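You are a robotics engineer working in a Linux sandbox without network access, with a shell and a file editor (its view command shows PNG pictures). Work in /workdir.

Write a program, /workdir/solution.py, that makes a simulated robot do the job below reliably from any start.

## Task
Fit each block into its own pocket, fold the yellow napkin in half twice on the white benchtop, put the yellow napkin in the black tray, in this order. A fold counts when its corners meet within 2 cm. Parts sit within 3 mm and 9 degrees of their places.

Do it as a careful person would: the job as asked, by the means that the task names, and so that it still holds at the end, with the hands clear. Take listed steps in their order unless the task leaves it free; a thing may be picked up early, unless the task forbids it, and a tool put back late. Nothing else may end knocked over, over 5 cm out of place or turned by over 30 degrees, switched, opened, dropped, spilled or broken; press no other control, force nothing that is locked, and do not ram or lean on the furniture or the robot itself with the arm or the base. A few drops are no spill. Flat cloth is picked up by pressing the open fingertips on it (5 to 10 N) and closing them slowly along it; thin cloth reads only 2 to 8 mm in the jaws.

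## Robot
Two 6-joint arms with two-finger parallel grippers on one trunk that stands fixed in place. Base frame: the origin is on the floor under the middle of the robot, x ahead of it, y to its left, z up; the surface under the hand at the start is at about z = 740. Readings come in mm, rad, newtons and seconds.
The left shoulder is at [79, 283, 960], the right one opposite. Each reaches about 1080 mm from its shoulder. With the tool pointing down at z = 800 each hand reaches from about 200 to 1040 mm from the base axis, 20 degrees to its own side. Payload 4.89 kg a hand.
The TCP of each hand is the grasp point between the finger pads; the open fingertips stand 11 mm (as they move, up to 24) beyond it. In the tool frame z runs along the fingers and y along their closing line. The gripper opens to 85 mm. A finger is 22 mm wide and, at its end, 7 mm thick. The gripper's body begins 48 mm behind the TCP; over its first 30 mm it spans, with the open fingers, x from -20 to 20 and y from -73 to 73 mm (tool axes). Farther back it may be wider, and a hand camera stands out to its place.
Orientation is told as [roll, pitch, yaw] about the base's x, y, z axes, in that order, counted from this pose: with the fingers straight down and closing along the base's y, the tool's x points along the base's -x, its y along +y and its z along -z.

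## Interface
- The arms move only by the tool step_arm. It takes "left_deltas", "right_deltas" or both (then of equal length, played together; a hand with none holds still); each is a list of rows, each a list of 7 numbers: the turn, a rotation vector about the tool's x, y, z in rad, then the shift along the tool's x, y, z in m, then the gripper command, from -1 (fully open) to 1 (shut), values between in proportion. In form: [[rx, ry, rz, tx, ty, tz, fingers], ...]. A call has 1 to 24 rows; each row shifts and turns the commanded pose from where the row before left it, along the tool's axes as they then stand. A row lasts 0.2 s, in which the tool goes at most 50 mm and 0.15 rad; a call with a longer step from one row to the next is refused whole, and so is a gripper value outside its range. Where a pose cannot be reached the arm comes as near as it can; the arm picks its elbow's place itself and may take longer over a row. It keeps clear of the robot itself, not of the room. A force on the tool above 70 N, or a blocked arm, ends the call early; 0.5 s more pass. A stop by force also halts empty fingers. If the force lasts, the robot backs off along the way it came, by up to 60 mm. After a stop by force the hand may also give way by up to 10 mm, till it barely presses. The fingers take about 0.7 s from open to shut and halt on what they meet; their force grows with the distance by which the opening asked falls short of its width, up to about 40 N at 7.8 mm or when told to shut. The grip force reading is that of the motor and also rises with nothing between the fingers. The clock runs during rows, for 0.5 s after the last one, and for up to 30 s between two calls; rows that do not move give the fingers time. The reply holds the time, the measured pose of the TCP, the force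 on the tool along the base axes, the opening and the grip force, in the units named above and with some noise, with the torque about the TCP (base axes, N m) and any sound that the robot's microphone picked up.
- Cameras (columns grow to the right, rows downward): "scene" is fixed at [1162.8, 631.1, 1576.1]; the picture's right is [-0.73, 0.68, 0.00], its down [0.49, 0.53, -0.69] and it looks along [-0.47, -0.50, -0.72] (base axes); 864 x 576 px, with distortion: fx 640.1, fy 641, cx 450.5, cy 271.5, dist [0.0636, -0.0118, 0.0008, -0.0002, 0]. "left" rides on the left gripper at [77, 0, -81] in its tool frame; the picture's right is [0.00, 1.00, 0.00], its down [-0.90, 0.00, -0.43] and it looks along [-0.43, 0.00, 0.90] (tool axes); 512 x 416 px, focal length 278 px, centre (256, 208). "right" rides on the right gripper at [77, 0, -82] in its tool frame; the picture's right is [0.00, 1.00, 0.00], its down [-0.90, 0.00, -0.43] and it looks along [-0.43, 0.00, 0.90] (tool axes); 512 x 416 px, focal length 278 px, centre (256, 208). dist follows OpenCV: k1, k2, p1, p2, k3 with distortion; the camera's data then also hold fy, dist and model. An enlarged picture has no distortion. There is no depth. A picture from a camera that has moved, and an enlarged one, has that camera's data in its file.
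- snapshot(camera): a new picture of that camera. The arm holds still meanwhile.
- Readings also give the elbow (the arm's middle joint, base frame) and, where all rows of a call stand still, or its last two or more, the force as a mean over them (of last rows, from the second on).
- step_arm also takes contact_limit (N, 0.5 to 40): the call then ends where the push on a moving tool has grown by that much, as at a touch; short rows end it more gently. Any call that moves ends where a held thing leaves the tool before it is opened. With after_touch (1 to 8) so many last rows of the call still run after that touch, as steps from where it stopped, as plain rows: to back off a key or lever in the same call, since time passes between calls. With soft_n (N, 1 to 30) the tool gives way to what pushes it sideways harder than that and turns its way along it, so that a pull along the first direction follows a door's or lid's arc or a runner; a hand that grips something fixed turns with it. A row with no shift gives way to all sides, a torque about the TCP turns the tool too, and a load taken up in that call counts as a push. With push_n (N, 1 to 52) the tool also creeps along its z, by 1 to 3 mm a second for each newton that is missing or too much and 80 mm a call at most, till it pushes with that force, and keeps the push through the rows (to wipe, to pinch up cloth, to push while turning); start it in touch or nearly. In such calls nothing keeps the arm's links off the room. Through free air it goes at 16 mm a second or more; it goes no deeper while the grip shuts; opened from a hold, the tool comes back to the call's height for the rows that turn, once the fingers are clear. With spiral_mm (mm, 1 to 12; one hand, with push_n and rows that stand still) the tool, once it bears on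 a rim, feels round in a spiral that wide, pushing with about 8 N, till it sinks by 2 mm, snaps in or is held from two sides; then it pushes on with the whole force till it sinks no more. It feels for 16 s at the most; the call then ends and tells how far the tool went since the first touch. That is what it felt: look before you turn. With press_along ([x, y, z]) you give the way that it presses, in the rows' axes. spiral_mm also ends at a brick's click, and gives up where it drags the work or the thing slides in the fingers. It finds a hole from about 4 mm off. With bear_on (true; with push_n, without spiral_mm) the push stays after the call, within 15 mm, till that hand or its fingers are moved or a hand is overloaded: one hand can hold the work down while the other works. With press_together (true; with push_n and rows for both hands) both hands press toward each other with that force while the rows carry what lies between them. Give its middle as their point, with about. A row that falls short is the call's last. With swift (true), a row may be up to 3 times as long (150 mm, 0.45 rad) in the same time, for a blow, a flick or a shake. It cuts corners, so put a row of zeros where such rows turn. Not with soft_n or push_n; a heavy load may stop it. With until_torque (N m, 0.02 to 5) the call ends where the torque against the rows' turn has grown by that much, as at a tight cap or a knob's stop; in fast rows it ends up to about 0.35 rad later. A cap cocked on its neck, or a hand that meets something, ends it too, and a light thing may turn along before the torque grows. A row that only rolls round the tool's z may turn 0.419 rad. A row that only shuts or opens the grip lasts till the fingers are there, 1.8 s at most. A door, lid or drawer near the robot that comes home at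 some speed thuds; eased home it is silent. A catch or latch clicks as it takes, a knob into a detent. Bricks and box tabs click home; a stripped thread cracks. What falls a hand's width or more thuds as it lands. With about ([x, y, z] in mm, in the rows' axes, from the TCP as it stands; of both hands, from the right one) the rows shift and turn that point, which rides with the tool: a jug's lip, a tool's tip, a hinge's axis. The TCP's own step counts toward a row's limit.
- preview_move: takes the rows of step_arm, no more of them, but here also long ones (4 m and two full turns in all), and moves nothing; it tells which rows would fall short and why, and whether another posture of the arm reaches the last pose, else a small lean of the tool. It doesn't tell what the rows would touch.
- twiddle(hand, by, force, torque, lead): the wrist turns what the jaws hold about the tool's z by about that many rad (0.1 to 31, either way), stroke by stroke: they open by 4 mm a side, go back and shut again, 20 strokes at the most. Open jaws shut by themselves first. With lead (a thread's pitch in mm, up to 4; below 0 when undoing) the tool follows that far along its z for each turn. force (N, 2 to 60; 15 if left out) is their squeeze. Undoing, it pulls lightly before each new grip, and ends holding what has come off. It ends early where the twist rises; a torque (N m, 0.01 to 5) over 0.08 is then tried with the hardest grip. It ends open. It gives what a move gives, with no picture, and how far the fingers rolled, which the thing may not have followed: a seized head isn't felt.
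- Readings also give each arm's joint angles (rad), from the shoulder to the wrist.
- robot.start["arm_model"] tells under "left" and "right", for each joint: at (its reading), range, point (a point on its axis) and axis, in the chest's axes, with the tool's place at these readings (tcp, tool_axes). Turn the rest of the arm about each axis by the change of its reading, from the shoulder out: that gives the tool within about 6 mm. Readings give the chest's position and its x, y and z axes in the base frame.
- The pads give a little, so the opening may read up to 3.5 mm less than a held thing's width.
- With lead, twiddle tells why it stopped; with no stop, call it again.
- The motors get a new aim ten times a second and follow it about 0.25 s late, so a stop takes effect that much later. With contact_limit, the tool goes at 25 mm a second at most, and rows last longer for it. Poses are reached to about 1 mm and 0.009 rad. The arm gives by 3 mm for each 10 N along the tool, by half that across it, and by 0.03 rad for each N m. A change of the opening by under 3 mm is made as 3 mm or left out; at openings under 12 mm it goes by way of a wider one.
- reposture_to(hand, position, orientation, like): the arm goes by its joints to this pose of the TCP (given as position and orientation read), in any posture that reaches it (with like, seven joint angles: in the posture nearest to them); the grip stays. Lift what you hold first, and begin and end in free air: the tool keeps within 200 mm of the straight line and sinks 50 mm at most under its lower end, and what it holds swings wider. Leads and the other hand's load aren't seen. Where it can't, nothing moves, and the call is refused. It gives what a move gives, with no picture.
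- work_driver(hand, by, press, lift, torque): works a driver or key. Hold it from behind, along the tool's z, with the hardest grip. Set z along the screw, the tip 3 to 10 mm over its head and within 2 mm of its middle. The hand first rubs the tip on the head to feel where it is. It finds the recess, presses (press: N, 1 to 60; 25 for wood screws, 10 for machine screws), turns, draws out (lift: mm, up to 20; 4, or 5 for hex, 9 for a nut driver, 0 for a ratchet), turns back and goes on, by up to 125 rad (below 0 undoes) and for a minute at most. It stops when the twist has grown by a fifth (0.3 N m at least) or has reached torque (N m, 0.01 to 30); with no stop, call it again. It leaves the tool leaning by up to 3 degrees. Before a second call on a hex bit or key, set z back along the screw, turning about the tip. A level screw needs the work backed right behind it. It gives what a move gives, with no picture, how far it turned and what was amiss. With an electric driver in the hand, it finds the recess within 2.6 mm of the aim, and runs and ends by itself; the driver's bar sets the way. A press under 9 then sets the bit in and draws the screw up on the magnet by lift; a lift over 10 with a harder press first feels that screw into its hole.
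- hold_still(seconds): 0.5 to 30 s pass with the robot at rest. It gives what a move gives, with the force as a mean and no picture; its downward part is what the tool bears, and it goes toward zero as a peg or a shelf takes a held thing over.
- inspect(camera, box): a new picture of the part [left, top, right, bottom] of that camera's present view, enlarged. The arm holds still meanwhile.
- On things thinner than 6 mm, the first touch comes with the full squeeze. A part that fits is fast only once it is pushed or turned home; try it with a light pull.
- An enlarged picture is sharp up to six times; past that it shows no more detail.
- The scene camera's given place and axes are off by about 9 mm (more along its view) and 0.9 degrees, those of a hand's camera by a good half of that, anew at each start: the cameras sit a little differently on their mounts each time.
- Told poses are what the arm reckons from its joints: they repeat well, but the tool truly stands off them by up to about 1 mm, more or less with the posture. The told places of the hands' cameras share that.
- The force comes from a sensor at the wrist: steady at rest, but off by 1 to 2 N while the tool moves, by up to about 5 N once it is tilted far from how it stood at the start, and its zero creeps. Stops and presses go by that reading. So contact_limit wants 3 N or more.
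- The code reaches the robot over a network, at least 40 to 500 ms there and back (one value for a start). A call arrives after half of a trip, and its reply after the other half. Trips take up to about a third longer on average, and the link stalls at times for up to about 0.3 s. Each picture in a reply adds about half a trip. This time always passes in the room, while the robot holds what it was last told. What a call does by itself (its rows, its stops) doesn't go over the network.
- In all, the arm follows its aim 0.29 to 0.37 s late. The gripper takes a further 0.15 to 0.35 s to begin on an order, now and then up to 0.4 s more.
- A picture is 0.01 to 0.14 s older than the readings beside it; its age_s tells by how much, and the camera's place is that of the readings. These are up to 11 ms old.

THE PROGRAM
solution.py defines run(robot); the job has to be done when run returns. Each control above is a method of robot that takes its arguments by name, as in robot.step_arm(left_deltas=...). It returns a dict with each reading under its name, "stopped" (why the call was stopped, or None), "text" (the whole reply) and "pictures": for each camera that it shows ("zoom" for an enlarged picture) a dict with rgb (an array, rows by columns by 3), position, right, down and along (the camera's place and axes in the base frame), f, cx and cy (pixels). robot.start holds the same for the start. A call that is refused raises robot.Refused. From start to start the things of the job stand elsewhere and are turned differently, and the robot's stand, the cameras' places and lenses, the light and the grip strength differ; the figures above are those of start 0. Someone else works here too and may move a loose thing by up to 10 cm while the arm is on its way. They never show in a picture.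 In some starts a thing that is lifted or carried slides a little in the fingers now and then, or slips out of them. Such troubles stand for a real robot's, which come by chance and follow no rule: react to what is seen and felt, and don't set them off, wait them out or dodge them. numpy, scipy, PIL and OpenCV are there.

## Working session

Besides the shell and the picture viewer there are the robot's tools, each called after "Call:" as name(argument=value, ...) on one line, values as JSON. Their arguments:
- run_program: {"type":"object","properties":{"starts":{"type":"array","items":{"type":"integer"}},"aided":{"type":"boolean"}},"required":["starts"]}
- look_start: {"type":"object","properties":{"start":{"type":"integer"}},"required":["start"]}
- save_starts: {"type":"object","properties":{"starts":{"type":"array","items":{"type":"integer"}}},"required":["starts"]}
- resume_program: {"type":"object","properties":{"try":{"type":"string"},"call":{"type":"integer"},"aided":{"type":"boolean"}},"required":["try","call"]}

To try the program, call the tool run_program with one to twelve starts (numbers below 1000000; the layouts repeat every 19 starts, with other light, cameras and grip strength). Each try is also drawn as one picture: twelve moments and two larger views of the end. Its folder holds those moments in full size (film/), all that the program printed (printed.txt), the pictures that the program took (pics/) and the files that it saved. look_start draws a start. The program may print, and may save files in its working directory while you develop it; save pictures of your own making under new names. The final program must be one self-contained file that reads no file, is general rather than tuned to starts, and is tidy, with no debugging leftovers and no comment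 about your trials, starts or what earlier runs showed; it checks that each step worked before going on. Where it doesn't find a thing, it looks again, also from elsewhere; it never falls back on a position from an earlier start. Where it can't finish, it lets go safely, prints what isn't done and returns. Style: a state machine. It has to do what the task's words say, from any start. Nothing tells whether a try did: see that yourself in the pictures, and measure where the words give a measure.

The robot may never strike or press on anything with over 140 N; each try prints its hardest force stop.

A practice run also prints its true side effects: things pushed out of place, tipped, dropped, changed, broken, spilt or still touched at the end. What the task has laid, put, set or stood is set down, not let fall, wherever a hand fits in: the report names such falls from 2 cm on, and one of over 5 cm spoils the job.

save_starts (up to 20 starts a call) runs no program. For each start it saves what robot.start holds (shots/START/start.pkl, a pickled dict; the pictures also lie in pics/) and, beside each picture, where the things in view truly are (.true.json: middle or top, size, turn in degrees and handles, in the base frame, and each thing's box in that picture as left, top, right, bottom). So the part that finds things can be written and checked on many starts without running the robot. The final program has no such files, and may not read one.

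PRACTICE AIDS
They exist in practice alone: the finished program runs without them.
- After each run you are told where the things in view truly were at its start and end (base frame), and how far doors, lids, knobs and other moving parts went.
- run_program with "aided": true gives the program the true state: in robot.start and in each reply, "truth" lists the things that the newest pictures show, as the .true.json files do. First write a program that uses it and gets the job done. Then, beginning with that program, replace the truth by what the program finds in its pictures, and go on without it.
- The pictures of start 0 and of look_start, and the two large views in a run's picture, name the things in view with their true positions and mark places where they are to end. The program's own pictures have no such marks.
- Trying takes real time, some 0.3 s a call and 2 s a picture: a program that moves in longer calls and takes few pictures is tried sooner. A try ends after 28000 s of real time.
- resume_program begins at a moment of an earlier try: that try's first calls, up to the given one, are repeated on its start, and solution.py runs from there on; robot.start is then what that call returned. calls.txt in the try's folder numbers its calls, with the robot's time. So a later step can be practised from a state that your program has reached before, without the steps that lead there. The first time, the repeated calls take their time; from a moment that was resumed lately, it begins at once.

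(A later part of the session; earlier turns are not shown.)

```bash
cd /workdir && cat src/p9*.py && cat src/p1*.py
```

```text
# ---------------------------------------------------------------- the job

class State(Enum):
    SURVEY = auto()
    FIND_BLOCKS = auto()
    CHOOSE_BLOCK = auto()
    TAKE_BLOCK = auto()
    FIT_BLOCK = auto()
    STAGE_BLOCK = auto()
    LOOK_AT_NAPKIN = auto()
    MAKE_ROOM = auto()
    SHAKE_OUT = auto()
    SPREAD = auto()
    SMOOTH = auto()
    FOLD_ONCE = auto()
    CHECK_HALF = auto()
    TURN_HALF = auto()
    FOLD_TWICE = auto()
    CHECK_QUARTER = auto()
    SLIDE_TO_EDGE = auto()
    STOW = auto()
    CHECK_TRAY = auto()
    DONE = auto()


VISITS_ALLOWED = {
    State.SURVEY: 3, State.FIND_BLOCKS: 16, State.CHOOSE_BLOCK: 45, State.TAKE_BLOCK: 45, State.FIT_BLOCK: 25,
    State.STAGE_BLOCK: 12, State.LOOK_AT_NAPKIN: 160, State.MAKE_ROOM: 8, State.SHAKE_OUT: 12, State.SPREAD: 45,
    State.SMOOTH: 90, State.FOLD_ONCE: 14, State.CHECK_HALF: 30, State.TURN_HALF: 20, State.FOLD_TWICE: 20,
    State.CHECK_QUARTER: 30, State.SLIDE_TO_EDGE: 12, State.STOW: 12, State.CHECK_TRAY: 12,
}
AFTER_TROUBLE = {state: fresh_look for fresh_look, states in (
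    (State.SURVEY, ()),
    (State.FIND_BLOCKS, (State.CHOOSE_BLOCK, State.TAKE_BLOCK, State.FIT_BLOCK, State.STAGE_BLOCK)),
    (State.LOOK_AT_NAPKIN, (State.MAKE_ROOM, State.SHAKE_OUT, State.SPREAD, State.SMOOTH, State.FOLD_ONCE)),
    (State.CHECK_HALF, (State.TURN_HALF, State.FOLD_TWICE)),
    (State.CHECK_QUARTER, (State.SLIDE_TO_EDGE, State.STOW)),
    (State.CHECK_TRAY, ()),
) for state in (fresh_look, *states)}


class Job:
    """The state machine. Each state's method gives the next state, or raises Trouble."""

    def __init__(self, robot):
        self.rig = Rig(robot)
        self.scene = Scene(self.rig)
        self.block_hand = BlockHand(self.rig, self.scene)
        self.napkin_hands = NapkinHands(self.rig, self.scene)
        self.random = np.random.default_rng(0)
        self.napkin_hint = self.sheet = self.hems_way = self.pleat = self.ledge = self.tray_home = None
        self.poor_spreads = 0
        self.tugs, self.flap_ways = [], []
        self.stowed = False
        self.visits = dict.fromkeys(State, 0)

    def run(self, state=State.SURVEY):
        while state is not State.DONE:
            self.visits[state] += 1
            if self.visits[state] > VISITS_ALLOWED[state]:
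                break
            try:
                state = getattr(self, state.name.lower())()
            except Trouble as trouble:
                print(f"{state.name}: {trouble}")
                self.free_hands()
                state = AFTER_TROUBLE[state]
        self.free_hands(for_good=True)
        self.report(state)

    def report(self, state):
        undone = [f"the {shape.name} block is not in its pocket" for shape in SHAPES if shape not in self.scene.seated]
        if not self.stowed:
            undone.append("the napkin is not in the tray, folded twice")
        print(f"Gave up at {state.name}: {'; '.join(undone)}." if undone else "Done.")

    def free_hands(self, for_good=False):
        """Set down whatever is held, and lift the hands clear."""
        hand = self.block_hand
        try:
            if hand.hold is not None and hand.arm.opening > 8:
                hand.set_aside()
            hand.hold = None
            self.napkin_hands.put_down()
            if for_good:
                for arm in self.rig.arms:
                    self.rig.park(arm)
        except Trouble as trouble:
            print(f"letting go: {trouble}")

    def survey(self):
        scene = self.scene
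        self.rig.park(self.rig.right)
        scene.find_board()
        scene.calibrate()
        scene.find_front()
        scene.find_napkin()
        if scene.tray is None:
            scene.find_tray()
        return State.FIND_BLOCKS

    def find_blocks(self):
        scene = self.scene
        self.rig.left.order = FULL_OPENING
        scene.loose = {}
        scene.check_pockets()
        if len(scene.seated) == len(SHAPES):
            return State.DONE if self.stowed else State.LOOK_AT_NAPKIN
        scene.find_blocks()
        return State.CHOOSE_BLOCK

    def choose_block(self):
        if not self.scene.loose:
            return State.FIND_BLOCKS
        self.block_hand.plan()
        return State.TAKE_BLOCK

    def take_block(self):
        hand = self.block_hand
        if hand.take():
            return State.FIT_BLOCK if hand.for_pocket else State.STAGE_BLOCK
        self.scene.refind(hand.shape)
        return State.CHOOSE_BLOCK if hand.shape in self.scene.loose else State.FIND_BLOCKS

    def fit_block(self):
        hand = self.block_hand
        if not hand.fit():
            raise Trouble(f"the {hand.shape.name} block will not go into its pocket")
        return State.CHOOSE_BLOCK if hand.check_seated() else State.FIND_BLOCKS

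    def stage_block(self):
        self.block_hand.set_down(self.block_hand.grip.goal)
        return State.CHOOSE_BLOCK

    def see_napkin(self, layers=1):
        self.rig.left.order = FULL_OPENING
        self.rig.park(self.rig.right)
        hint, self.napkin_hint = self.napkin_hint, None
        self.sheet = Sheet(self.scene.find_napkin(hint, layers))
        return self.sheet

    def look_at_napkin(self):
        sheet = self.see_napkin()
        if self.napkin_hands.lane()[1] < 8 and self.tray_home is None:
            return State.MAKE_ROOM
        open_share = sheet.cloth.area / NAPKIN_SIDE ** 2
        yielding = open_share > min(0.745 + 0.028 * len(self.tugs), 0.86)
        if yielding if self.tugs else sheet.nearly_flat():
            return State.SMOOTH
        self.poor_spreads = self.poor_spreads + 1 if open_share < 0.6 else 0
        return State.SHAKE_OUT if self.poor_spreads > 4 else State.SPREAD

    def make_room(self):
        self.tray_home = self.scene.tray.p[1]
        self.napkin_hands.shift_tray(-min(42.0, 2 * (16 - self.napkin_hands.lane()[1])))
        return State.LOOK_AT_NAPKIN

    def shake_out(self):
        cloth, hands = self.scene.napkin, self.napkin_hands
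        spots = sorted(pinch_spots(self.scene), key=lambda spot: -spot.cornered - spot.worth - self.random.random())
        inner = [spot.place + 10 * unit(cloth.middle - spot.place) for spot in spots]
        if self.hems_way is not None:
            inner.sort(key=lambda place: -place @ (self.hems_way - left_of(self.hems_way)))
        self.napkin_hint, self.poor_spreads, self.hems_way, self.tugs = hands.lane()[0], 0, None, []
        hands.shake_out(inner + [cloth.middle])
        return State.LOOK_AT_NAPKIN

    def spread(self):
        scene, hands = self.scene, self.napkin_hands
        doubt = min(4 + 2 * self.visits[State.SPREAD], 25)
        plan = hands.plan_spread(spreading_pairs(scene, hands.let_go_at.values(), self.random, doubt))
        if plan is None:
            return State.SHAKE_OUT
        self.napkin_hint, self.hems_way, self.tugs, self.flap_ways = hands.lane()[0], None, [], []
        hands.spread(*plan)
        self.pleat = np.mean(list(hands.let_go_at.values()), 0)
        return State.LOOK_AT_NAPKIN

    def smooth(self):
        """Draw out the pleats that the spreading has left, and then square the weave.
        A flap doesn't yield to that: it takes a new spreading."""
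        hands, pleat = self.napkin_hands, self.sheet.middle if self.pleat is None else self.pleat
        edges, diagonals = self.sheet.slacks()
        for last in self.tugs[-1:]:
            same = min(edges + diagonals, key=lambda slack: length(slack.ends.mean(0) - last.ends.mean(0))
                       - 200 * abs(slack.way @ last.way))
            if last.amount > 14 and same.amount > 0.8 * last.amount:
                self.flap_ways.append(last.way)
        edge, diagonal = (max(slacks, key=lambda slack: slack.amount) for slacks in (edges, diagonals))
        due = [slack for slack in edges if slack.amount >= 8 + len(self.tugs)]
        if not due and diagonal.amount < 4 + len(self.tugs) / 2:
            return State.FOLD_ONCE
        due = [slack for slack in due or [diagonal] if all(abs(slack.way @ way) < 0.9 for way in self.flap_ways)]
        if not due or len(self.tugs) >= 8:
            return State.FOLD_ONCE if edge.amount < 16 and diagonal.amount < 9 else State.SPREAD
        slack = max(due, key=lambda slack: slack.amount)
        by = min(slack.amount + 6, 105)
        self.tugs.append(slack)
        plan = hands.plan_tug(sorted(slack.ends, key=lambda end: -length(end - pleat)), by)
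        if not plan:
            return State.SPREAD
        hands.tug(*plan, by)
        return State.LOOK_AT_NAPKIN

    def fold_once(self):
        sheet, hands, plans = self.sheet, self.napkin_hands, []
        for side, on_top in product(range(4), (True, False)):
            weave = sheet.open_from(side)
            if weave:
                ends = sheet.fold_ends(weave)
                grasp = hands.plan_fold(*(ends[::-1] if on_top else ends))
                if grasp:
                    lack = weave.lacks[:, int(not on_top)].max()
                    cost = grasp.cost + 0.2 * abs(wrap(grasp.line - ACROSS)) + 0.05 * lack
                    plans.append((cost, grasp))
        if not plans:
            return State.SPREAD
        self.napkin_hint, self.hems_way = hands.halving_stations(0)[-1].middle - (NAPKIN_SIDE / 5, 0), towards(np.pi)
        hands.fold(min(plans, key=lambda plan: plan[0])[1])
        return State.CHECK_HALF

    def see_folded(self, layers):
        """See the folded napkin; gives the side at which its hems lie on each other."""
        side = self.see_napkin(layers).side_facing(self.hems_way)
        self.hems_way = self.sheet.outward(side)
        return side

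    def check_half(self):
        hems = self.see_folded(2)
        patience = self.visits[State.FOLD_ONCE] // 3
        sized = self.sheet.measures(HALF_LENGTH, QUARTER_SIDE + 1, (11 + patience, 7 + patience), hems)
        neat = sized and self.sheet.misfit < 11
        return State.TURN_HALF if neat and self.sheet.mismatch(hems) < 11 + 2 * patience else State.SPREAD

    def bring_to_ledge(self, inland, depth):
        """Slide the folded napkin till it overhangs a ledge, with the edge that now faces some way as its far end."""
        hands = self.napkin_hands
        self.ledge = hands.find_ledge(self.sheet.middle[1], depth)
        self.rig.park(self.rig.left)
        self.napkin_hint = self.ledge.carry((depth / 2, 0, 0))
        angle = hands.slide_to(self.ledge, self.sheet.end(inland), depth)
        self.hems_way = turn(angle)[:2, :2] @ self.hems_way

    def far_end(self, inland, depth):
        """The frame of the folded napkin's far end if its near end overhangs the ledge as it should, or else None."""
        far = self.sheet.end(inland)
        near = self.ledge.local(far.carry((-depth, 0, 0)))
        return far if abs(near[0] + OVERHANGS[depth]) < 5 and abs(wrap(far.yaw - self.ledge.yaw)) < 0.1 else None

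    def turn_half(self):
        self.bring_to_ledge(-left_of(self.hems_way), HALF_LENGTH)
        return State.FOLD_TWICE

    def fold_twice(self):
        hems = self.see_folded(2)
        if not self.sheet.measures(HALF_LENGTH - 15, QUARTER_SIDE, (25, 15), hems):
            return State.SPREAD
        far = self.far_end(-left_of(self.hems_way), HALF_LENGTH)
        if far is None:
            return State.TURN_HALF
        self.rig.park(self.rig.left)
        self.napkin_hint = far.carry((-QUARTER_SIDE / 2, 0, 0))
        self.napkin_hands.fold_over(self.ledge, far)
        return State.CHECK_QUARTER

    def check_quarter(self):
        self.see_folded(4)
        tolerance = 9 + self.visits[State.FOLD_ONCE] // 3
        neat = self.sheet.measures(QUARTER_SIDE, QUARTER_SIDE, tolerance) and self.sheet.misfit < tolerance + 2
        return State.SLIDE_TO_EDGE if neat and self.sheet.cloth.furrows() < 150 else State.SHAKE_OUT

    def slide_to_edge(self):
        self.bring_to_ledge(-self.hems_way, QUARTER_SIDE)
        if self.tray_home is not None:
            self.napkin_hands.shift_tray(self.tray_home - self.scene.tray.p[1])
            self.tray_home = None
        return State.STOW

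    def stow(self):
        self.see_folded(4)
        far = self.far_end(-self.hems_way, QUARTER_SIDE)
        if far is None:
            return State.SLIDE_TO_EDGE
        self.rig.park(self.rig.left)
        self.napkin_hands.stow(self.ledge, far)
        self.napkin_hint = self.scene.tray.p[:2]
        return State.CHECK_TRAY

    def check_tray(self):
        cloth = self.see_napkin(4).cloth
        beyond = outside_by(TRAY_OUTLINE, self.scene.tray.local(at_height(cloth.outline, BENCH_Z))[:, :2]).max()
        sized = self.sheet.measures(QUARTER_SIDE + 3, QUARTER_SIDE + 3, 18, skew=0.2)
        self.stowed = beyond < 5 and sized and cloth.furrows() < 250
        return State.FIND_BLOCKS if self.stowed else State.SHAKE_OUT


def run(robot):
    Job(robot).run()
"""Fit nine blocks into their pockets, fold the napkin twice and lay it in the tray.

Lengths are in mm, angles in rad, and places in the robot's base frame.
"""
from collections import namedtuple
from enum import Enum, auto
from functools import partial
from itertools import product

import cv2
import numpy as np
from scipy import ndimage
from scipy.optimize import least_squares
from scipy.spatial.transform import Rotation

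# ---------------------------------------------------------------- geometry

UP = np.array([0.0, 0.0, 1.0])
FINGERS_DOWN = np.diag([-1.0, 1.0, -1.0])
BENCH_Z = 740.0


class Trouble(Exception):
    """A step did not work out; the text says what was seen or felt."""


def wrap(angle):
    return (angle + np.pi) % (2 * np.pi) - np.pi


def length(v):
    return np.linalg.norm(v, axis=-1)


def unit(v):
    v = np.asarray(v, float)
    return v / np.maximum(length(v), 1e-9)[..., None]


def heading(v):
    return float(np.arctan2(v[1], v[0]))


def towards(angle):
    return np.array([np.cos(angle), np.sin(angle)])


def left_of(v):
    return np.stack([-v[..., 1], v[..., 0]], -1)


def at_height(xy, z):
    xy = np.asarray(xy, float)[..., :2]
    return np.concatenate([xy, np.full(xy.shape[:-1] + (1,), float(z))], -1)


def turn(yaw=0.0, pitch=0.0, roll=0.0):
    cy, sy, cp, sp, cr, sr = (f(a) for a in (yaw, pitch, roll) for f in (np.cos, np.sin))
    return np.array([[cy * cp, cy * sp * sr - sy * cr, cy * sp * cr + sy * sr],
                     [sy * cp, sy * sp * sr + cy * cr, sy * sp * cr - cy * sr],
                     [-sp, cp * sr, cp * cr]])


def spin(rotvec):
    return cv2.Rodrigues(np.asarray(rotvec, float))[0]


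def rotvec_of(axes):
    return Rotation.from_matrix(axes).as_rotvec()


class Frame:
    """A rigid placement: origin p and axes R (as columns)."""

    def __init__(self, p, R=None):
        self.p = np.array(p, float)
        self.R = np.eye(3) if R is None else np.array(R, float)

    def __matmul__(self, other):
        return Frame(self.p + self.R @ other.p, self.R @ other.R)

    def inverse(self):
        return Frame(-self.R.T @ self.p, self.R.T)
< truncated lines 382-501 >
...ng):
    """How far the fingertips stand beyond the TCP."""
    return 24.0 - 13.0 * (opening / FULL_OPENING) ** 2


def box_corners(x, y, z):
    return np.array([(a, b, c) for a in x for b in y for c in z], float)


def hand_boxes(opening):
    """Finger pads, finger links, body and camera as (x, y, z) ranges in the tool frame."""
    tip, pad = tip_reach(opening), opening / 2
    boxes = [((-38, 38), (-45, 45), (-150, -60)), ((-20, 20), (-66, 66), (-80, -42)),
             ((55, 105), (-24, 24), (-110, -62)), ((-70, -35), (-30, 30), (-140, -80))]
    for s in (-1, 1):
        boxes.append(((-11, 11), (s * pad, s * (pad + 8)), (tip - 38, tip)))
        boxes.append(((-14, 14), (s * pad, s * (pad + 28)), (-45, tip - 36)))
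    return boxes


class Arm:
    """One arm: its reach, its readings and its camera's mount."""

    def __init__(self, name, start):
        model = start["arm_model"][name]
        points = np.array(model["point"], float)
        axes = np.array(model["axis"], float)
        tcp = np.array(model["tcp"], float)
        across = unit(axes[1])

        def in_plane(v):
            return float(length(v - (v @ across) * across))

        self.name = name
        self.side = 1 if name == "left" else -1
        self.base = np.array(start["chest position"], float) + at_height(points[0], points[1][2])
        self.upper, self.fore = in_plane(points[3] - points[1]), in_plane(points[4] - points[3])
        self.span = self.upper + self.fore
        self.offset = abs(float((tcp - points[0]) @ across))
        self.wrist = abs(float((points[6] - points[5]) @ axes[5]))
        self.hand_length = abs(float((tcp - points[5]) @ axes[6]))
        self.twist_limit = float(model["range"][6][1])
        self.parking = tool_pose((380, self.side * 540, 1050))
        self.read(start)
        self.order = self.opening
        self.mount = self.pose.inverse() @ Picture(start["pictures"][name]).told
        self.fix = Frame([0, 0, 0])

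    def read(self, reply):
        roll, pitch, yaw = reply[self.name + "_orientation"]
        self.pose = tool_pose(reply[self.name + "_position"], yaw, pitch, roll)
        self.opening = float(reply[self.name + "_gripper_width"])
        self.force = np.array(reply.get(self.name + "_mean force", reply[self.name + "_force"]), float)
        self.torque = np.array(reply[self.name + "_ft_torque"], float) @ self.pose.R

    def posture(self, pose):
        """The arm plane's azimuth, the stretch from shoulder to wrist, the last joint's angle, the
        fingers' part across the arm plane and the place of the middle wrist joint."""
        z = pose.R[:, 2]
        w = pose.p - self.hand_length * z - self.base
        azimuth = heading(w) + self.side * np.arcsin(min(1.0, self.offset / max(np.hypot(w[0], w[1]), 1.0)))
        c, s = np.cos(azimuth), np.sin(azimuth)
        u = unit([-z[2] * c, -z[2] * s, z[0] * c + z[1] * s])
        w = w - self.wrist * u
        twist = -wrap(np.pi - np.arctan2(u @ pose.R[:, 1], u @ pose.R[:, 0]))
        return Posture(azimuth, np.hypot(w[0] * c + w[1] * s, w[2]), twist, z[1] * c - z[0] * s, self.base + w)

    def slack(self, pose):
        """How much farther the arm could stretch; below zero where the pose is out of reach."""
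        posture = self.posture(pose)
        if abs(posture.twist) > self.twist_limit - 0.04 or abs(posture.across) > 0.9 or posture.stretch < 150:
            return -1000.0
        return self.span - posture.stretch

    def bulk(self, pose):
        """Balls (x, y, z, radius) that enclose the hand, the wrist and the forearm."""
        posture = self.posture(pose)
        out = at_height(towards(posture.azimuth), 0)
        root = posture.wrist + self.side * self.offset * np.cross(UP, out)
        rise = np.arctan2((root - self.base)[2], (root - self.base) @ out)
        rise += np.arccos(np.clip((self.upper ** 2 + posture.stretch ** 2 - self.fore ** 2)
                                  / (2 * self.upper * posture.stretch), -1, 1))
        elbow = self.base + self.upper * (np.cos(rise) * out + np.sin(rise) * UP)
        joints = [pose.backed(self.hand_length).p, posture.wrist, root, elbow]
        links = np.vstack([np.linspace(a, b, n) for a, b, n in zip(joints, joints[1:], (3, 4, 9))])
        hand = np.c_[pose.carry(HAND_BALLS[:, :3]), HAND_BALLS[:, 3]]
        return np.vstack([hand, np.c_[links, np.repeat((56, 74), (8, 8))]])

    def ground_room(self, pose):
        """How far the wrist and the forearm keep above the things on the bench."""
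        links = self.bulk(pose)[len(HAND_BALLS):]
        return float((links[:, 2] - links[:, 3]).min() - BENCH_Z - 50)

    def leaning_out(self, pose, pivot):
        """The pose, leant about a point toward the shoulder as little as it takes to reach it."""
        axis = np.cross(at_height(towards(self.posture(pose).azimuth), 0), UP)
        for lean in np.arange(0, 1.3, 0.05):
            leant = Frame(pivot, spin(lean * axis)) @ pose.shifted(-pivot)
            if self.posture(leant).stretch < self.span - 15:
                break
        return leant

    def facing(self, target, distance, yaw=None):
        """A pose from which the camera has a good view of a target."""
        yaw = self.posture(tool_pose(target)).azimuth if yaw is None else yaw
        return self.leaning_out(tool_pose(target, yaw).backed(distance), np.asarray(target, float))

    def reaches(self, *poses, margin=6.0):
        return all(self.slack(pose) >= margin for pose in poses)

    def angles(self, pose):
        """Yaw, pitch and roll, with the yaw counted so that the wrist never winds past its stop."""
        posture, angles = self.posture(pose), tool_angles(pose)
        angles[0] = posture.azimuth + posture.twist + wrap(angles[0] - posture.azimuth - posture.twist)
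        return angles

    def drawn_in(self, pose):
        """The pose, drawn toward the shoulder as far as it takes to reach it."""
        inward = at_height(unit((self.base - pose.p)[:2]), 0)
        for _ in range(60):
            excess = self.posture(pose).stretch - self.span + 5
            if excess <= 0:
                break
            pose = pose.shifted(inward * max(excess, 1.0))
        return pose

    def between(self, a, b, fractions):
        first, last = self.angles(a), self.angles(b)
        return [self.drawn_in(tool_pose(a.p + (b.p - a.p) * t, *(first + (last - first) * t)))
                for t in fractions]

    def rows_needed(self, a, b, step):
        return max(length(b.p - a.p) / step, length(self.angles(b) - self.angles(a)) / ROW_TURN)

    def row(self, a, b):
        step = a.inverse() @ b
        fingers = np.clip(1 - 2 * self.order / FULL_OPENING, -1, 1)
        return [float(v) for v in (*rotvec_of(step.R), *(step.p / 1000), fingers)]

    def still(self):
        return self.row(self.pose, self.pose)

    def hand_mask(self, picture):
        """Where this hand's own fingers show in its camera's picture."""
        mask = np.zeros(picture.rgb.shape[:2], bool)
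        for x, y, z in hand_boxes(self.opening)[4:]:
            grown = [(min(r) - 1.5, max(r) + 1.5) for r in (x, y, z)]
            mask |= picture.outline_mask(picture.tool.carry(box_corners(*grown)))
        for x, y, z in [((-20, 20), (-75, 75), (-70, -36))]:
            mask |= picture.outline_mask(picture.tool.carry(box_corners(x, y, z)))
        return mask


class Rig:
    """The robot's controls, in terms of poses and pictures."""

    def __init__(self, robot):
        self.robot = robot
        self.left, self.right = self.arms = [Arm(name, robot.start) for name in ("left", "right")]
        self.lens = {name: Picture(data) for name, data in robot.start["pictures"].items()}
        self.reply = robot.start

    def other(self, arm):
        return self.right if arm is self.left else self.left

    def arm_gap(self, poses):
        """The room between the two arms, with one or both at the given poses."""
        a, b = (arm.bulk(poses.get(arm, arm.pose)) for arm in self.arms)
        return float((length(a[:, None, :3] - b[:, :3]) - a[:, None, 3] - b[:, 3]).min())

    def call(self, control, **arguments):
        try:
            reply = getattr(self.robot, control)(**arguments)
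        except self.robot.Refused as refusal:
            raise Trouble(f"{control} was refused: {refusal}") from None
        if "left_position" in reply:
            self.reply = reply
            for arm in self.arms:
                arm.read(reply)
        return reply

    def play(self, rows, **options):
        """Play rows for one or both hands; gives the reason of a stop, or None."""
        for first in range(0, len(next(iter(rows.values()))), 24):
            part = {arm.name + "_deltas": own[first:first + 24] for arm, own in rows.items()}
            reply = self.call("step_arm", **part, **options)
            if reply["stopped"]:
                return reply["stopped"]
        return None

    def plan_rows(self, paths, step):
        """Rows through each hand's way points; the hands pass their way points together."""
        here = {arm: arm.pose for arm in paths}
        rows = {arm: [] for arm in paths}
        steps = np.broadcast_to(step, len(next(iter(paths.values()))))
        for goals, step in zip(zip(*paths.values()), steps):
            legs = dict(zip(paths, goals))
            count = max(1, int(np.ceil(max(a.rows_needed(here[a], g, step) for a, g in legs.items()))))
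            for _ in range(30):
                fractions = np.arange(1, count + 1) / count
                poses = {a: [here[a]] + a.between(here[a], g, fractions) for a, g in legs.items()}
                new = {a: [a.row(p, q) for p, q in zip(own, own[1:])] for a, own in poses.items()}
                every = np.vstack(list(new.values()))
                if length(every[:, :3]).max() < 0.149 and length(every[:, 3:6]).max() < 0.0495:
                    break
                count += 1 + count // 5
            for arm in paths:
                rows[arm] += new[arm]
                here[arm] = poses[arm][-1]
        return rows

    def move(self, paths, step=ROW_SHIFT, rest=0, **options):
        """Move through way points at `step` mm a row; gives the reason of a stop, or None."""
        rows = self.plan_rows(paths, step)
        return self.play({arm: own + [arm.still()] * rest for arm, own in rows.items()}, **options)

    def go(self, paths, step=ROW_SHIFT, rest=0):
        """A move through free air that has to arrive."""
        stop = self.move(paths, step, rest)
        for arm, path in paths.items():
            miss = length(arm.pose.p - arm.drawn_in(path[-1]).p)
            if stop or miss > 20:
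                raise Trouble(f"the {arm.name} hand ended {miss:.0f} mm short ({stop or 'out of reach'})")

    def preview(self, paths):
        """What the robot says of a move through some way points."""
        rows = {}
        for arm, path in paths.items():
            poses = [arm.pose]
            for goal in path:
                poses += arm.between(poses[-1], goal, (1 / 3, 2 / 3, 1))
            rows[arm.name + "_deltas"] = [arm.row(a, b) for a, b in zip(poses, poses[1:])]
        return self.call("preview_move", **rows)["text"]

    def allows(self, arm, path):
        """Whether a hand can go through some way points without meeting the robot itself."""
        return arm.reaches(*path) and "fall short" not in self.preview({arm: path})

    def crossing(self, arm, goal, height=TRAVEL_Z):
        """Way points that rise to a safe height, cross over and come down on the goal."""
        return [arm.pose.raised(max(0.0, height - arm.pose.p[2])),
                goal.raised(max(0.0, height - goal.p[2])), goal]

    def park(self, arm):
        self.travel(arm, arm.parking)

    def clear_way(self, paths):
        """Whether the arms keep apart along these way points."""
        here, gap = {arm: arm.pose for arm in paths}, np.inf
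        for goals in zip(*paths.values()):
            legs = {arm: arm.between(here[arm], goal, (0.25, 0.5, 0.75, 1)) for arm, goal in zip(paths, goals)}
            gap = min(gap, *(self.arm_gap(dict(zip(legs, poses))) for poses in zip(*legs.values())))
            here = dict(zip(paths, goals))
        return gap > 200 or gap > 5 and "other arm" not in self.preview(paths)

    def travel(self, arm, goal, height=TRAVEL_Z):
        """Take one hand to a pose over everything on the bench; the other one makes way if it has to."""
        path = self.crossing(arm, goal, height)
        if not self.clear_way({arm: path}):
            other = self.other(arm)
            aside = self.crossing(other, other.pose.shifted((0, other.side * 200, 0)), BENCH_Z + 100)
            self.move({other: aside + [other.parking]})
        self.go({arm: path}, rest=1)

    def travel_both(self, goals):
        """Take both hands to their poses: together, or else each from its own side, one after the other."""
        direct = {arm: self.crossing(arm, goal) for arm, goal in goals.items()}
        beside = {arm: self.crossing(arm, goal.shifted((0, arm.side * 200, 0))) for arm, goal in goals.items()}
        in_turn = [{arm: beside[arm] + [goal if arm is first else beside[arm][-1], goal] for arm, goal in goals.items()}
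                   for first in self.arms]
        self.go(next((paths for paths in [direct] + in_turn if self.clear_way(paths)), direct))

    def set_fingers(self, openings, rest=1):
        for arm, opening in openings.items():
            arm.order = opening
        self.play({arm: [arm.still()] * (1 + rest) for arm in openings})

    def view(self, arm, points=None):
        """A picture from a hand's camera, enlarged on some points if they are given."""
        if points is None:
            data = self.call("snapshot", camera=arm.name)["pictures"][arm.name]
        else:
            box = self.box_round(self.lens[arm.name], arm.pose @ arm.mount @ arm.fix, points)
            data = self.call("inspect", camera=arm.name, box=box)["pictures"]["zoom"]
        picture = Picture(data, arm.fix)
        picture.tool = picture.told @ arm.mount.inverse()
        picture.hand = arm.hand_mask(picture)
        return picture

    def overview(self, points=None):
        """A picture from the fixed camera, enlarged on some points if they are given."""
        if points is None:
            return Picture(self.call("snapshot", camera="scene")["pictures"]["scene"])
        box = self.box_round(self.lens["scene"], self.lens["scene"].camera, points)
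        return Picture(self.call("inspect", camera="scene", box=box)["pictures"]["zoom"])

    @staticmethod
    def box_round(lens, camera, points):
        pixels = np.clip(lens.pixels(points, camera), 0, lens.size)
        low, high = pixels.min(0), pixels.max(0)
        half = lens.size * np.clip(((high - low) / lens.size).max(), 1 / 6, 1) / 2
        middle = np.clip((low + high) / 2, half, lens.size - half)
        return [int(round(v)) for v in (*(middle - half), *(middle + half))]
```

```bash
cd /workdir && sed -n 286,330p src/p8*.py && cat src/p5*.py
```

```text
        arm.order, poses = scooping(ledge, *hold)
        self.rig.travel(arm, poses[0])
        self.holds[arm] = Hold(0.0, hold[0])
        self.rig.go({arm: poses[1:]}, step=(25, 10, 8, 6, 6), rest=1)
        orders = (*np.linspace(arm.order, 13, int(arm.order / 8)), 0)
        poses = [pitched(ledge, -2, 10, *hold, max(order, 4)) for order in orders]
        rows = []
        for arm.order, a, b in zip(orders[1:], poses, poses[1:]):
            rows.append(arm.row(a, b))
        self.rig.play({arm: rows + [arm.still()] * 2})
        self.check_held(least)
        return hold

    def let_edge_go(self, shift=0 * UP):
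        self.rig.set_fingers({self.rig.right: 18})
        self.withdraw(shift, back=30)

    def check_held(self, least=-1.0):
        for arm in self.holds:
            if not least < arm.opening < 14:
                raise Trouble(f"the {arm.name} jaws read {arm.opening:.1f} mm, which is not a good pinch of cloth")

    def lay_hem(self, station, way):
        """Come down while backing off, which lays the hem beyond the pinch outward, and let go."""
        low = station._replace(middle=station.middle - (way * 28, 0), height=5)
        self.carry([low._replace(height=10), low], step=8)
        self.rig.set_fingers({arm: 24 for arm in self.holds})
        self.withdraw(28 * UP)

    def withdraw(self, shift, back=0.0):
        """Draw the hands away from the cloth, by a shift and back along their fingers, and lift them."""
        clear = {arm: arm.pose.backed(back).shifted(shift) for arm in self.holds}
        paths = {arm: [pose, pose.raised(100 - shift[2])] for arm, pose in clear.items()}
        self.let_go_at = {arm: tip_of(arm)[:2] for arm in self.holds}
        self.holds = {}
        if self.rig.move(paths, step=(10, 35)):
            self.rig.go(paths, step=(10, 35))

    # Carrying

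    def station(self):
        a, b = (tip_of(arm) for arm in self.rig.arms)
        return station_at(a, b, (a[2] + b[2]) / 2 - BENCH_Z)

    def paths(self, stations):
# ---------------------------------------------------------------- seeing the tray and the bench

TRAY_HALF = 120.0
TRAY_HEIGHT = 30.0
TRAY_FLOOR = 4.0
TRAY_OUTLINE = quad(TRAY_HALF, TRAY_HALF, TRAY_HALF)
TRAY_POINTS = np.vstack([at_height(np.linspace(a, b, 48), z) for z in (8, 19, TRAY_HEIGHT)
                         for a, b in zip(TRAY_OUTLINE, np.roll(TRAY_OUTLINE, -1, 0))])
TRAY = namedtuple("Solid", "corners")(np.vstack([at_height(TRAY_OUTLINE, TRAY_HEIGHT),
                                                 at_height(grown(TRAY_OUTLINE, -4), 0)]))


def spot_tray(picture, colours):
    """The frame at the middle of the tray's underside, from a dark square in a lighter surround; None if
    there is none in view."""
    dark = colours.bright < 0.42 * np.percentile(colours.bright, 95)
    layer = WORKSPACE.draw(picture, np.where(dark, 1, -1), BENCH_Z + 0.7 * TRAY_HEIGHT)
    offsets = Plan((-216, -216), (217, 217), WORKSPACE.cell).places
    best = (1.4, None)
    for yaw in np.radians(np.arange(-45, 45, 3)):
        out = np.abs(offsets @ turn(yaw)[:2, :2]).max(-1) - TRAY_HALF
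        inner, outer = (out <= 0) & (out > -60), (out > 0) & (out < 28)
        score = cv2.filter2D(layer, -1, inner / inner.sum() - outer / outer.sum(), borderType=cv2.BORDER_CONSTANT)
        if score.max() > best[0]:
            best = (score.max(), Frame(at_height(WORKSPACE.places.reshape(-1, 2)[score.argmax()], BENCH_Z), turn(yaw)))
    return best[1]


def track_tray(picture, colours, last, hidden=None):
    """The tray's exact frame, from where it last stood or else from a search of the picture."""
    for guess in (last, spot_tray(picture, colours)):
        if guess is not None:
            fit = fit_block(picture, TRAY, guess, on_level(8, 0.05), (12, 8, 5, 3), hidden)
            if fit.support > 0.5 and fit.error < 1.5:
                return fit.frame
    return None


def bench_edge(picture, colours, plan=WORKSPACE, axis=0):
    """The x (axis 0) or y (axis 1) at which the white benchtop begins in a plan; None if that is not in view."""
    bright, pale = (plan.draw(picture, image).swapaxes(0, axis)
                    for image in (colours.bright / np.percentile(colours.bright, 95), colours.bench()))
    first = ((pale > 0.5) & (bright > 0.45)).argmax(0)
    before = bright[np.maximum(first - 5, 0), np.arange(len(first))]
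    rows = first[(first > 5) & (before > 0) & (before < 0.3)]
    votes = np.convolve(np.bincount(rows, minlength=8), np.ones(7), "same")
    if votes.max() < min(75, len(first) / 2):
        return None
    return float(plan.low[axis] + plan.cell * (np.median(rows[np.abs(rows - votes.argmax()) <= 4]) - 0.5))


# ---------------------------------------------------------------- seeing the napkin

NAPKIN_SIDE = 340.0
NAPKIN_HUE = 46.0
PLAID_PITCH = 34.0
PLAID_STRIPE = 10.0
OUTLINE_STEP = 2.5
FLAT_SIDE = 335.0

Hem = namedtuple("Hem", "points span cornered")
Slack = namedtuple("Slack", "amount ends way")


def yellowness(colours):
    """Saturation in the napkin's hue; shading leaves it alone."""
    off = np.abs((colours.hue - NAPKIN_HUE + 180) % 360 - 180)
    lit = np.clip(colours.bright / np.percentile(colours.bright, 95) * (1 + 2 * colours.saturation) * 8 - 2.4, 0, 1)
    return np.float32(colours.saturation * lit * np.clip((17 + 0.9 / (colours.saturation + 0.01) - off) / 5, 0, 1))


def signed_area(polygon):
    return float((left_of(polygon) * np.roll(polygon, -1, 0)).sum() / 2)


def resampled(loop, step):
    loop = np.vstack([loop, loop[:1]])
    run = np.r_[0, np.cumsum(length(np.diff(loop, axis=0)))]
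    return np.column_stack([np.interp(np.arange(0, run[-1], step), run, c) for c in loop.T])


def stretches(flags):
    """The index ranges in which a closed chain of flags is set."""
    shift = int(np.argmin(flags))
    labels, count = ndimage.label(np.roll(flags, -shift))
    return [np.flatnonzero(labels == k + 1) + shift for k in range(count)]


def see_cloth(picture, colours, plan, excluded, layers):
    """The napkin in a picture, taken to lie so many layers thick; or None."""
    level = BENCH_Z + 1 + 2 * layers
    yellow = plan.draw(picture, yellowness(colours) * ~excluded, level)
    near = cv2.dilate(yellow, disc(4 / plan.cell))
    mask = morph(yellow > np.maximum(0.05, 0.3 * near), cv2.MORPH_CLOSE, 10 / plan.cell)
    for part in blobs(morph(mask, cv2.MORPH_OPEN, 2 / plan.cell), 6000 / plan.cell ** 2):
        if np.percentile(yellow[part], 85) > 0.3:
            return Cloth(plan, yellow, plan.draw(picture, colours.red, level), ndimage.binary_fill_holes(part))
    return None


class Cloth:
    """The napkin as a picture shows it from above: its outline (anticlockwise), area and free hems.
    The plaid shows in `yellow` and the shading in `red`, which is zero where the picture shows nothing."""

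    def __init__(self, plan, yellow, red, mask):
        self.plan, self.yellow, self.red, self.mask = plan, yellow, red, mask
        contour = max(cv2.findContours(np.uint8(mask), cv2.RETR_EXTERNAL, cv2.CHAIN_APPROX_NONE)[0], key=len)
        loop = ndimage.gaussian_filter1d(plan.place(contour[:, 0]), 1.5, axis=0, mode="wrap")
        self.outline = resampled(loop if signed_area(loop) > 0 else loop[::-1], OUTLINE_STEP)
        self.area = signed_area(self.outline)
        self.middle = (self.outline.min(0) + self.outline.max(0)) / 2
        self.whole = bool(plan.read(plan.room(red > 0), self.outline).min() > 4 + plan.cell)
        self.depth = plan.room(mask)
        self.hems = self.find_hems()

    def bends(self, reach):
        """The angle by which the outline turns at each point, over so many points either way."""
        before = self.outline - np.roll(self.outline, reach, 0)
        after = np.roll(self.outline, -reach, 0) - self.outline
        return np.arctan2((left_of(before) * after).sum(1), (before * after).sum(1))

    def furrows(self):
        """The area of the dark lines that flaps and pleats draw on the cloth."""
        dark = self.red < 0.8 * cv2.morphologyEx(self.red, cv2.MORPH_CLOSE, disc(10 / self.plan.cell))
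        return (dark & (self.depth > 20)).sum() * self.plan.cell ** 2

    def hem_scores(self):
        """How well the plaid inside each point of the outline matches that of a hem, for the hems that
        end in a yellow band and for those that end in a pale one."""
        reach = int(0.5 * PLAID_PITCH / OUTLINE_STEP)
        chain = np.stack([np.roll(self.outline, -k, 0) for k in range(-reach, reach + 1)], 1)
        tangent = unit(chain[:, -1] - chain[:, 0])
        depths = np.arange(4.0, 46.0, 1.5)
        along = np.linspace(-0.5, 0.5, 12, endpoint=False) * PLAID_PITCH
        grid = (chain.mean(1)[:, None, None] + depths[:, None, None] * left_of(tangent)[:, None, None]
                + along[:, None] * tangent[:, None, None])
        profile = self.plan.read(self.yellow, grid).mean(2)
        inside = self.plan.read(self.mask, grid).mean((1, 2)) > 0.93
        swing = profile.std(1) / np.maximum(profile.mean(1), 0.05)
        profile = unit(profile - profile.mean(1, keepdims=True))
        scores = []
        for stripe_at in (PLAID_PITCH - PLAID_STRIPE / 2, PLAID_STRIPE / 2):
            each = []
            for shift in (-2.5, 0, 2.5):
                off = np.abs((depths - stripe_at - shift + PLAID_PITCH / 2) % PLAID_PITCH - PLAID_PITCH / 2)
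                template = np.clip((off - PLAID_STRIPE / 2) / 5, -0.5, 0.5)
                each.append(profile @ unit(template - template.mean()))
            scores.append(np.max(each, 0) * inside * np.clip(swing / 0.22, 0, 1))
        return scores

    def find_hems(self):
        hems = []
        count = len(self.outline)
        for score in self.hem_scores():
            good = (ndimage.median_filter(score, 5, mode="wrap") > 0.75) & (np.abs(self.bends(7)) < 0.6)
            for run in stretches(good):
                if len(run) * OUTLINE_STEP >= 25:
                    (first, starts), (last, ends) = self.hem_end(run[::-1]), self.hem_end(run)
                    points = self.outline[np.arange(first, last + 1) % count]
                    hems.append(Hem(points, OUTLINE_STEP * (len(points) - 1), (starts, ends)))
        return sorted(hems, key=lambda hem: -hem.span)

    def hem_end(self, run):
        """Follows a hem on for as long as it keeps straight; tells where it ends, and whether in a corner."""
        count, way = len(self.outline), int(np.sign(run[-1] - run[0]))
        last = self.outline[run[-min(len(run), 16):] % count]
        tangent = unit(last[-1] - last[0])
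        inward = way * left_of(tangent)
        end = run[-1]
        while abs(end - run[-1]) < 14 and abs((self.outline[(end + way) % count] - last.mean(0)) @ inward) < 3.5:
            end += way
        onward = unit(self.outline[(end + 14 * way) % count] - self.outline[(end + 2 * way) % count])
        return end, bool(onward @ inward > 0.93)

    def rectangle(self):
        """The corners (anticlockwise) of the four-sided figure that runs along most of the outline."""
        corners = cv2.boxPoints(cv2.minAreaRect(np.float32(self.outline))).astype(float)
        corners = corners if signed_area(corners) > 0 else corners[::-1]
        for tolerance in (25, 10, 5):
            lines = []
            for a, b in zip(corners, np.roll(corners, -1, 0)):
                along, off = (self.outline - a) @ unit(b - a), (self.outline - a) @ left_of(unit(b - a))
                near = (np.abs(off) < tolerance) & (along > 10) & (along < length(b - a) - 10)
                if near.sum() < 10:
                    return corners
                vx, vy, x, y = cv2.fitLine(np.float32(self.outline[near]), cv2.DIST_HUBER, 0, 0.01, 0.01).ravel()
                lines.append(np.cross((x, y, 1), (x + vx, y + vy, 1)))
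            meets = np.cross(np.roll(lines, 1, 0), lines)
            corners = meets[:, :2] / meets[:, 2:]
        return corners

    def misfit(self, corners):
        """How far the outline strays from a figure at the worst, and how far it keeps from its corners."""
        return max(np.abs(outside_by(corners, self.outline)).max(),
                   length(self.outline[:, None] - corners).min(0).max() / 1.4)

    def rim(self, point, way):
        """The last place on the cloth along a line through a point; the point itself if the line misses the cloth."""
        line = point + np.arange(-1.5 * NAPKIN_SIDE, 1.5 * NAPKIN_SIDE, 0.5)[:, None] * way
        on_cloth = line[self.plan.read(self.mask, line) > 0.5]
        return on_cloth[-1] if len(on_cloth) else point

    def end(self, point, way):
        """The middle of the edge at which a folded napkin ends along a way from a point."""
        for _ in range(2):
            across, inside = left_of(way), self.rim(point, way) - 30 * way
            point = (self.rim(inside, across) + self.rim(inside, -across)) / 2
            rims = np.array([self.rim(point + offset * across, way) for offset in (-64, -48, -32, 32, 48, 64)])
            way = left_of(unit(rims[:3].mean(0) - rims[3:].mean(0)))
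        return rims.mean(0)

    def plaid_drift(self, places, way):
        """How far along a way the stripes that cross it drift from the first of some places to the last."""
        run = np.linspace(-1.5, 1.5, 41) * PLAID_PITCH
        band = np.linspace(-0.5, 0.5, 12, endpoint=False)[:, None] * PLAID_PITCH * left_of(way)
        profiles = self.plan.read(self.yellow, places[:, None, None] + run[:, None, None] * way + band).mean(2)
        window = np.hanning(len(run))
        profiles = profiles - (profiles @ window)[:, None] / window.sum()
        phase = np.unwrap(np.angle(profiles @ (window * np.exp(2j * np.pi * run / PLAID_PITCH))))
        return (phase[-1] - phase[0]) * PLAID_PITCH / (2 * np.pi)

    def thread(self, point, way):
        """Places on a line from rim to rim, and the length of cloth up to each from the middle of a pale stripe."""
        start = self.rim(point, -way)
        run = np.arange(0, max(length(self.rim(point, way) - start), 2.0))
        places = start + run[:, None] * way
        band = np.linspace(-0.5, 0.5, 12, endpoint=False)[:, None] * PLAID_PITCH * left_of(way)
        profile = self.plan.read(self.yellow, places[:, None] + band).mean(1)
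        wave = (ndimage.uniform_filter1d(profile, int(PLAID_PITCH)) - profile) * np.exp(-2j * np.pi * run / PLAID_PITCH)
        phase = np.unwrap(np.angle(ndimage.gaussian_filter1d(wave, 16, mode="constant")))
        trusted = np.clip(run, min(45, run[-1] / 2), max(run[-1] - 45, run[-1] / 2))
        return places, run + PLAID_PITCH * np.interp(trusted, run, phase) / (2 * np.pi)


class Weave:
    """Parallel lines across the napkin, with the length of cloth from the hem at their
    start to each of their places, as the plaid tells it. Of two opposite hems one is pale. `lacks` is
    the cloth that is missing at each line's start and end."""

    def __init__(self, cloth, points, way):
        self.places, counts = zip(*(cloth.thread(point, way) for point in points))
        readings = []
        for pale in (True, False):
            lengths = [count + (0.5 if pale else -0.5) * PLAID_STRIPE for count in counts]
            lengths = [own - PLAID_PITCH * np.floor((own[0] + 8) / PLAID_PITCH) for own in lengths]
            lacks = np.array([(own[0], NAPKIN_SIDE - own[-1]) for own in lengths])
            readings.append((np.abs(lacks[:, 0] - 1).sum(), lengths, lacks))
        _, self.lengths, self.lacks = min(readings, key=lambda reading: reading[0])

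    def place(self, line, cloth_length):
        return self.places[line][np.abs(self.lengths[line] - cloth_length).argmin()]


class Sheet:
    """The napkin as a four-sided figure; side k runs anticlockwise from corner k."""

    def __init__(self, cloth):
        self.cloth = cloth
        self.corners = cloth.rectangle()
        self.sides = np.roll(self.corners, -1, 0) - self.corners
        self.middle = self.corners.mean(0)
        self.misfit = cloth.misfit(self.corners)

    def way(self, side):
        return unit(self.sides[side % 4] - self.sides[(side + 2) % 4])

    def outward(self, side):
        return -left_of(self.way(side))

    def side_facing(self, direction):
        return max(range(4), key=lambda side: self.outward(side) @ direction)

    def end(self, direction):
        """The frame at the middle of the edge that faces most nearly in a direction, with its x pointing outward."""
        way = self.outward(self.side_facing(direction))
        near, far = (self.cloth.end(self.middle, sign * way) for sign in (-1, 1))
        return Frame(at_height(far, BENCH_Z), turn(heading(far - near)))

    def mismatch(self, hems):
        """By how much the corners of a halved napkin miss each other. The hidden half mirrors the one on top,
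        so that is twice as much as the plaid slants against the crease; `hems` is the side opposite to it."""
        along = -unit(self.sides[(hems + 2) % 4])
        across = left_of(along)
        band = self.middle + np.linspace(62, -62, 4)[:, None] * across
        slid = np.mean([self.cloth.plaid_drift(band + run * along, along) for run in (-112, 112)])
        turned = self.cloth.plaid_drift(self.middle + 25 * across + np.linspace(-145, 145, 6)[:, None] * along, across)
        return 2 * np.hypot(slid * NAPKIN_SIDE / 2 / 124, turned * NAPKIN_SIDE / 290)

    def measures(self, along, across, tolerance, side=0, skew=0.12):
        """Whether the figure is a rectangle of this size."""
        sides = np.roll(self.sides, -side, 0)
        square = np.abs((unit(sides) * np.roll(unit(sides), 1, 0)).sum(1)).max() < skew
        return square and (np.abs(length(sides).reshape(2, 2) - (along, across)) < tolerance).all()

    def nearly_flat(self):
        """Whether no more than pleats or flaps at its edges keep the napkin from lying open."""
        return (self.cloth.area > 0.66 * NAPKIN_SIDE ** 2 and self.misfit < 28 and self.measures(292, 292, 58, skew=0.2)
                and any(hem.span > 200 and any(hem.cornered) for hem in self.cloth.hems))

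    def weave(self, side, lines):
        """Lines that run along a side, from near it to near the opposite one."""
        first, last = (self.corners[k % 4] + self.sides[k % 4] / 2 for k in (side, side + 2))
        inset = 24 * unit(last - first)
        return Weave(self.cloth, np.linspace(first + inset, last - inset, lines), self.way(side))

    def open_from(self, side):
        """The weave along a side if the napkin lies smooth from the hem at that side's start to beyond
        its middle, and no more than a pleat's worth is missing at the far end; else None."""
        if not self.measures(NAPKIN_SIDE - 40, NAPKIN_SIDE - 6, (50, 22), side):
            return None
        along, across = self.weave(side, 5), self.weave(side - 1, 7).lacks[:5]
        smooth = np.abs(along.lacks[:, 0]).max() < 12 and np.abs(np.median(along.lacks[:, 0])) < 6
        return along if smooth and np.abs(across).max() < 12 and along.lacks[:, 1].max() < 95 else None

    def slacks(self):
        """By how much each edge, and each diagonal, is shorter than on a flat napkin, with places at its ends."""
        edges, diagonals = [], []
        for corner, side in zip(self.corners, self.sides):
            way = unit(side)
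            a, b = (self.cloth.rim(corner + side / 2 + 20 * left_of(way), end * way) for end in (-1, 1))
            edges.append(Slack(FLAT_SIDE - length(b - a), np.array([a + 14 * way, b - 14 * way]), way))
        lines = self.corners[2:] - self.corners[:2]
        for corner, line, other in zip(self.corners, lines, lines[::-1]):
            inset = 35 * unit(line)
            ends = np.array([corner + inset, corner + line - inset])
            diagonals.append(Slack((length(other) - length(line)) / np.sqrt(2), ends, unit(line)))
        return edges, diagonals

    def fold_ends(self, weave):
        """Places just inside the two ends of the line across a weave that has half of the cloth before it."""
        ends = [weave.place(line, NAPKIN_SIDE / 2) for line in (0, -1)]
        out = unit(ends[0] - ends[1])
        return [self.cloth.rim(end, way) - 17 * way for end, way in zip(ends, (out, -out))]
```

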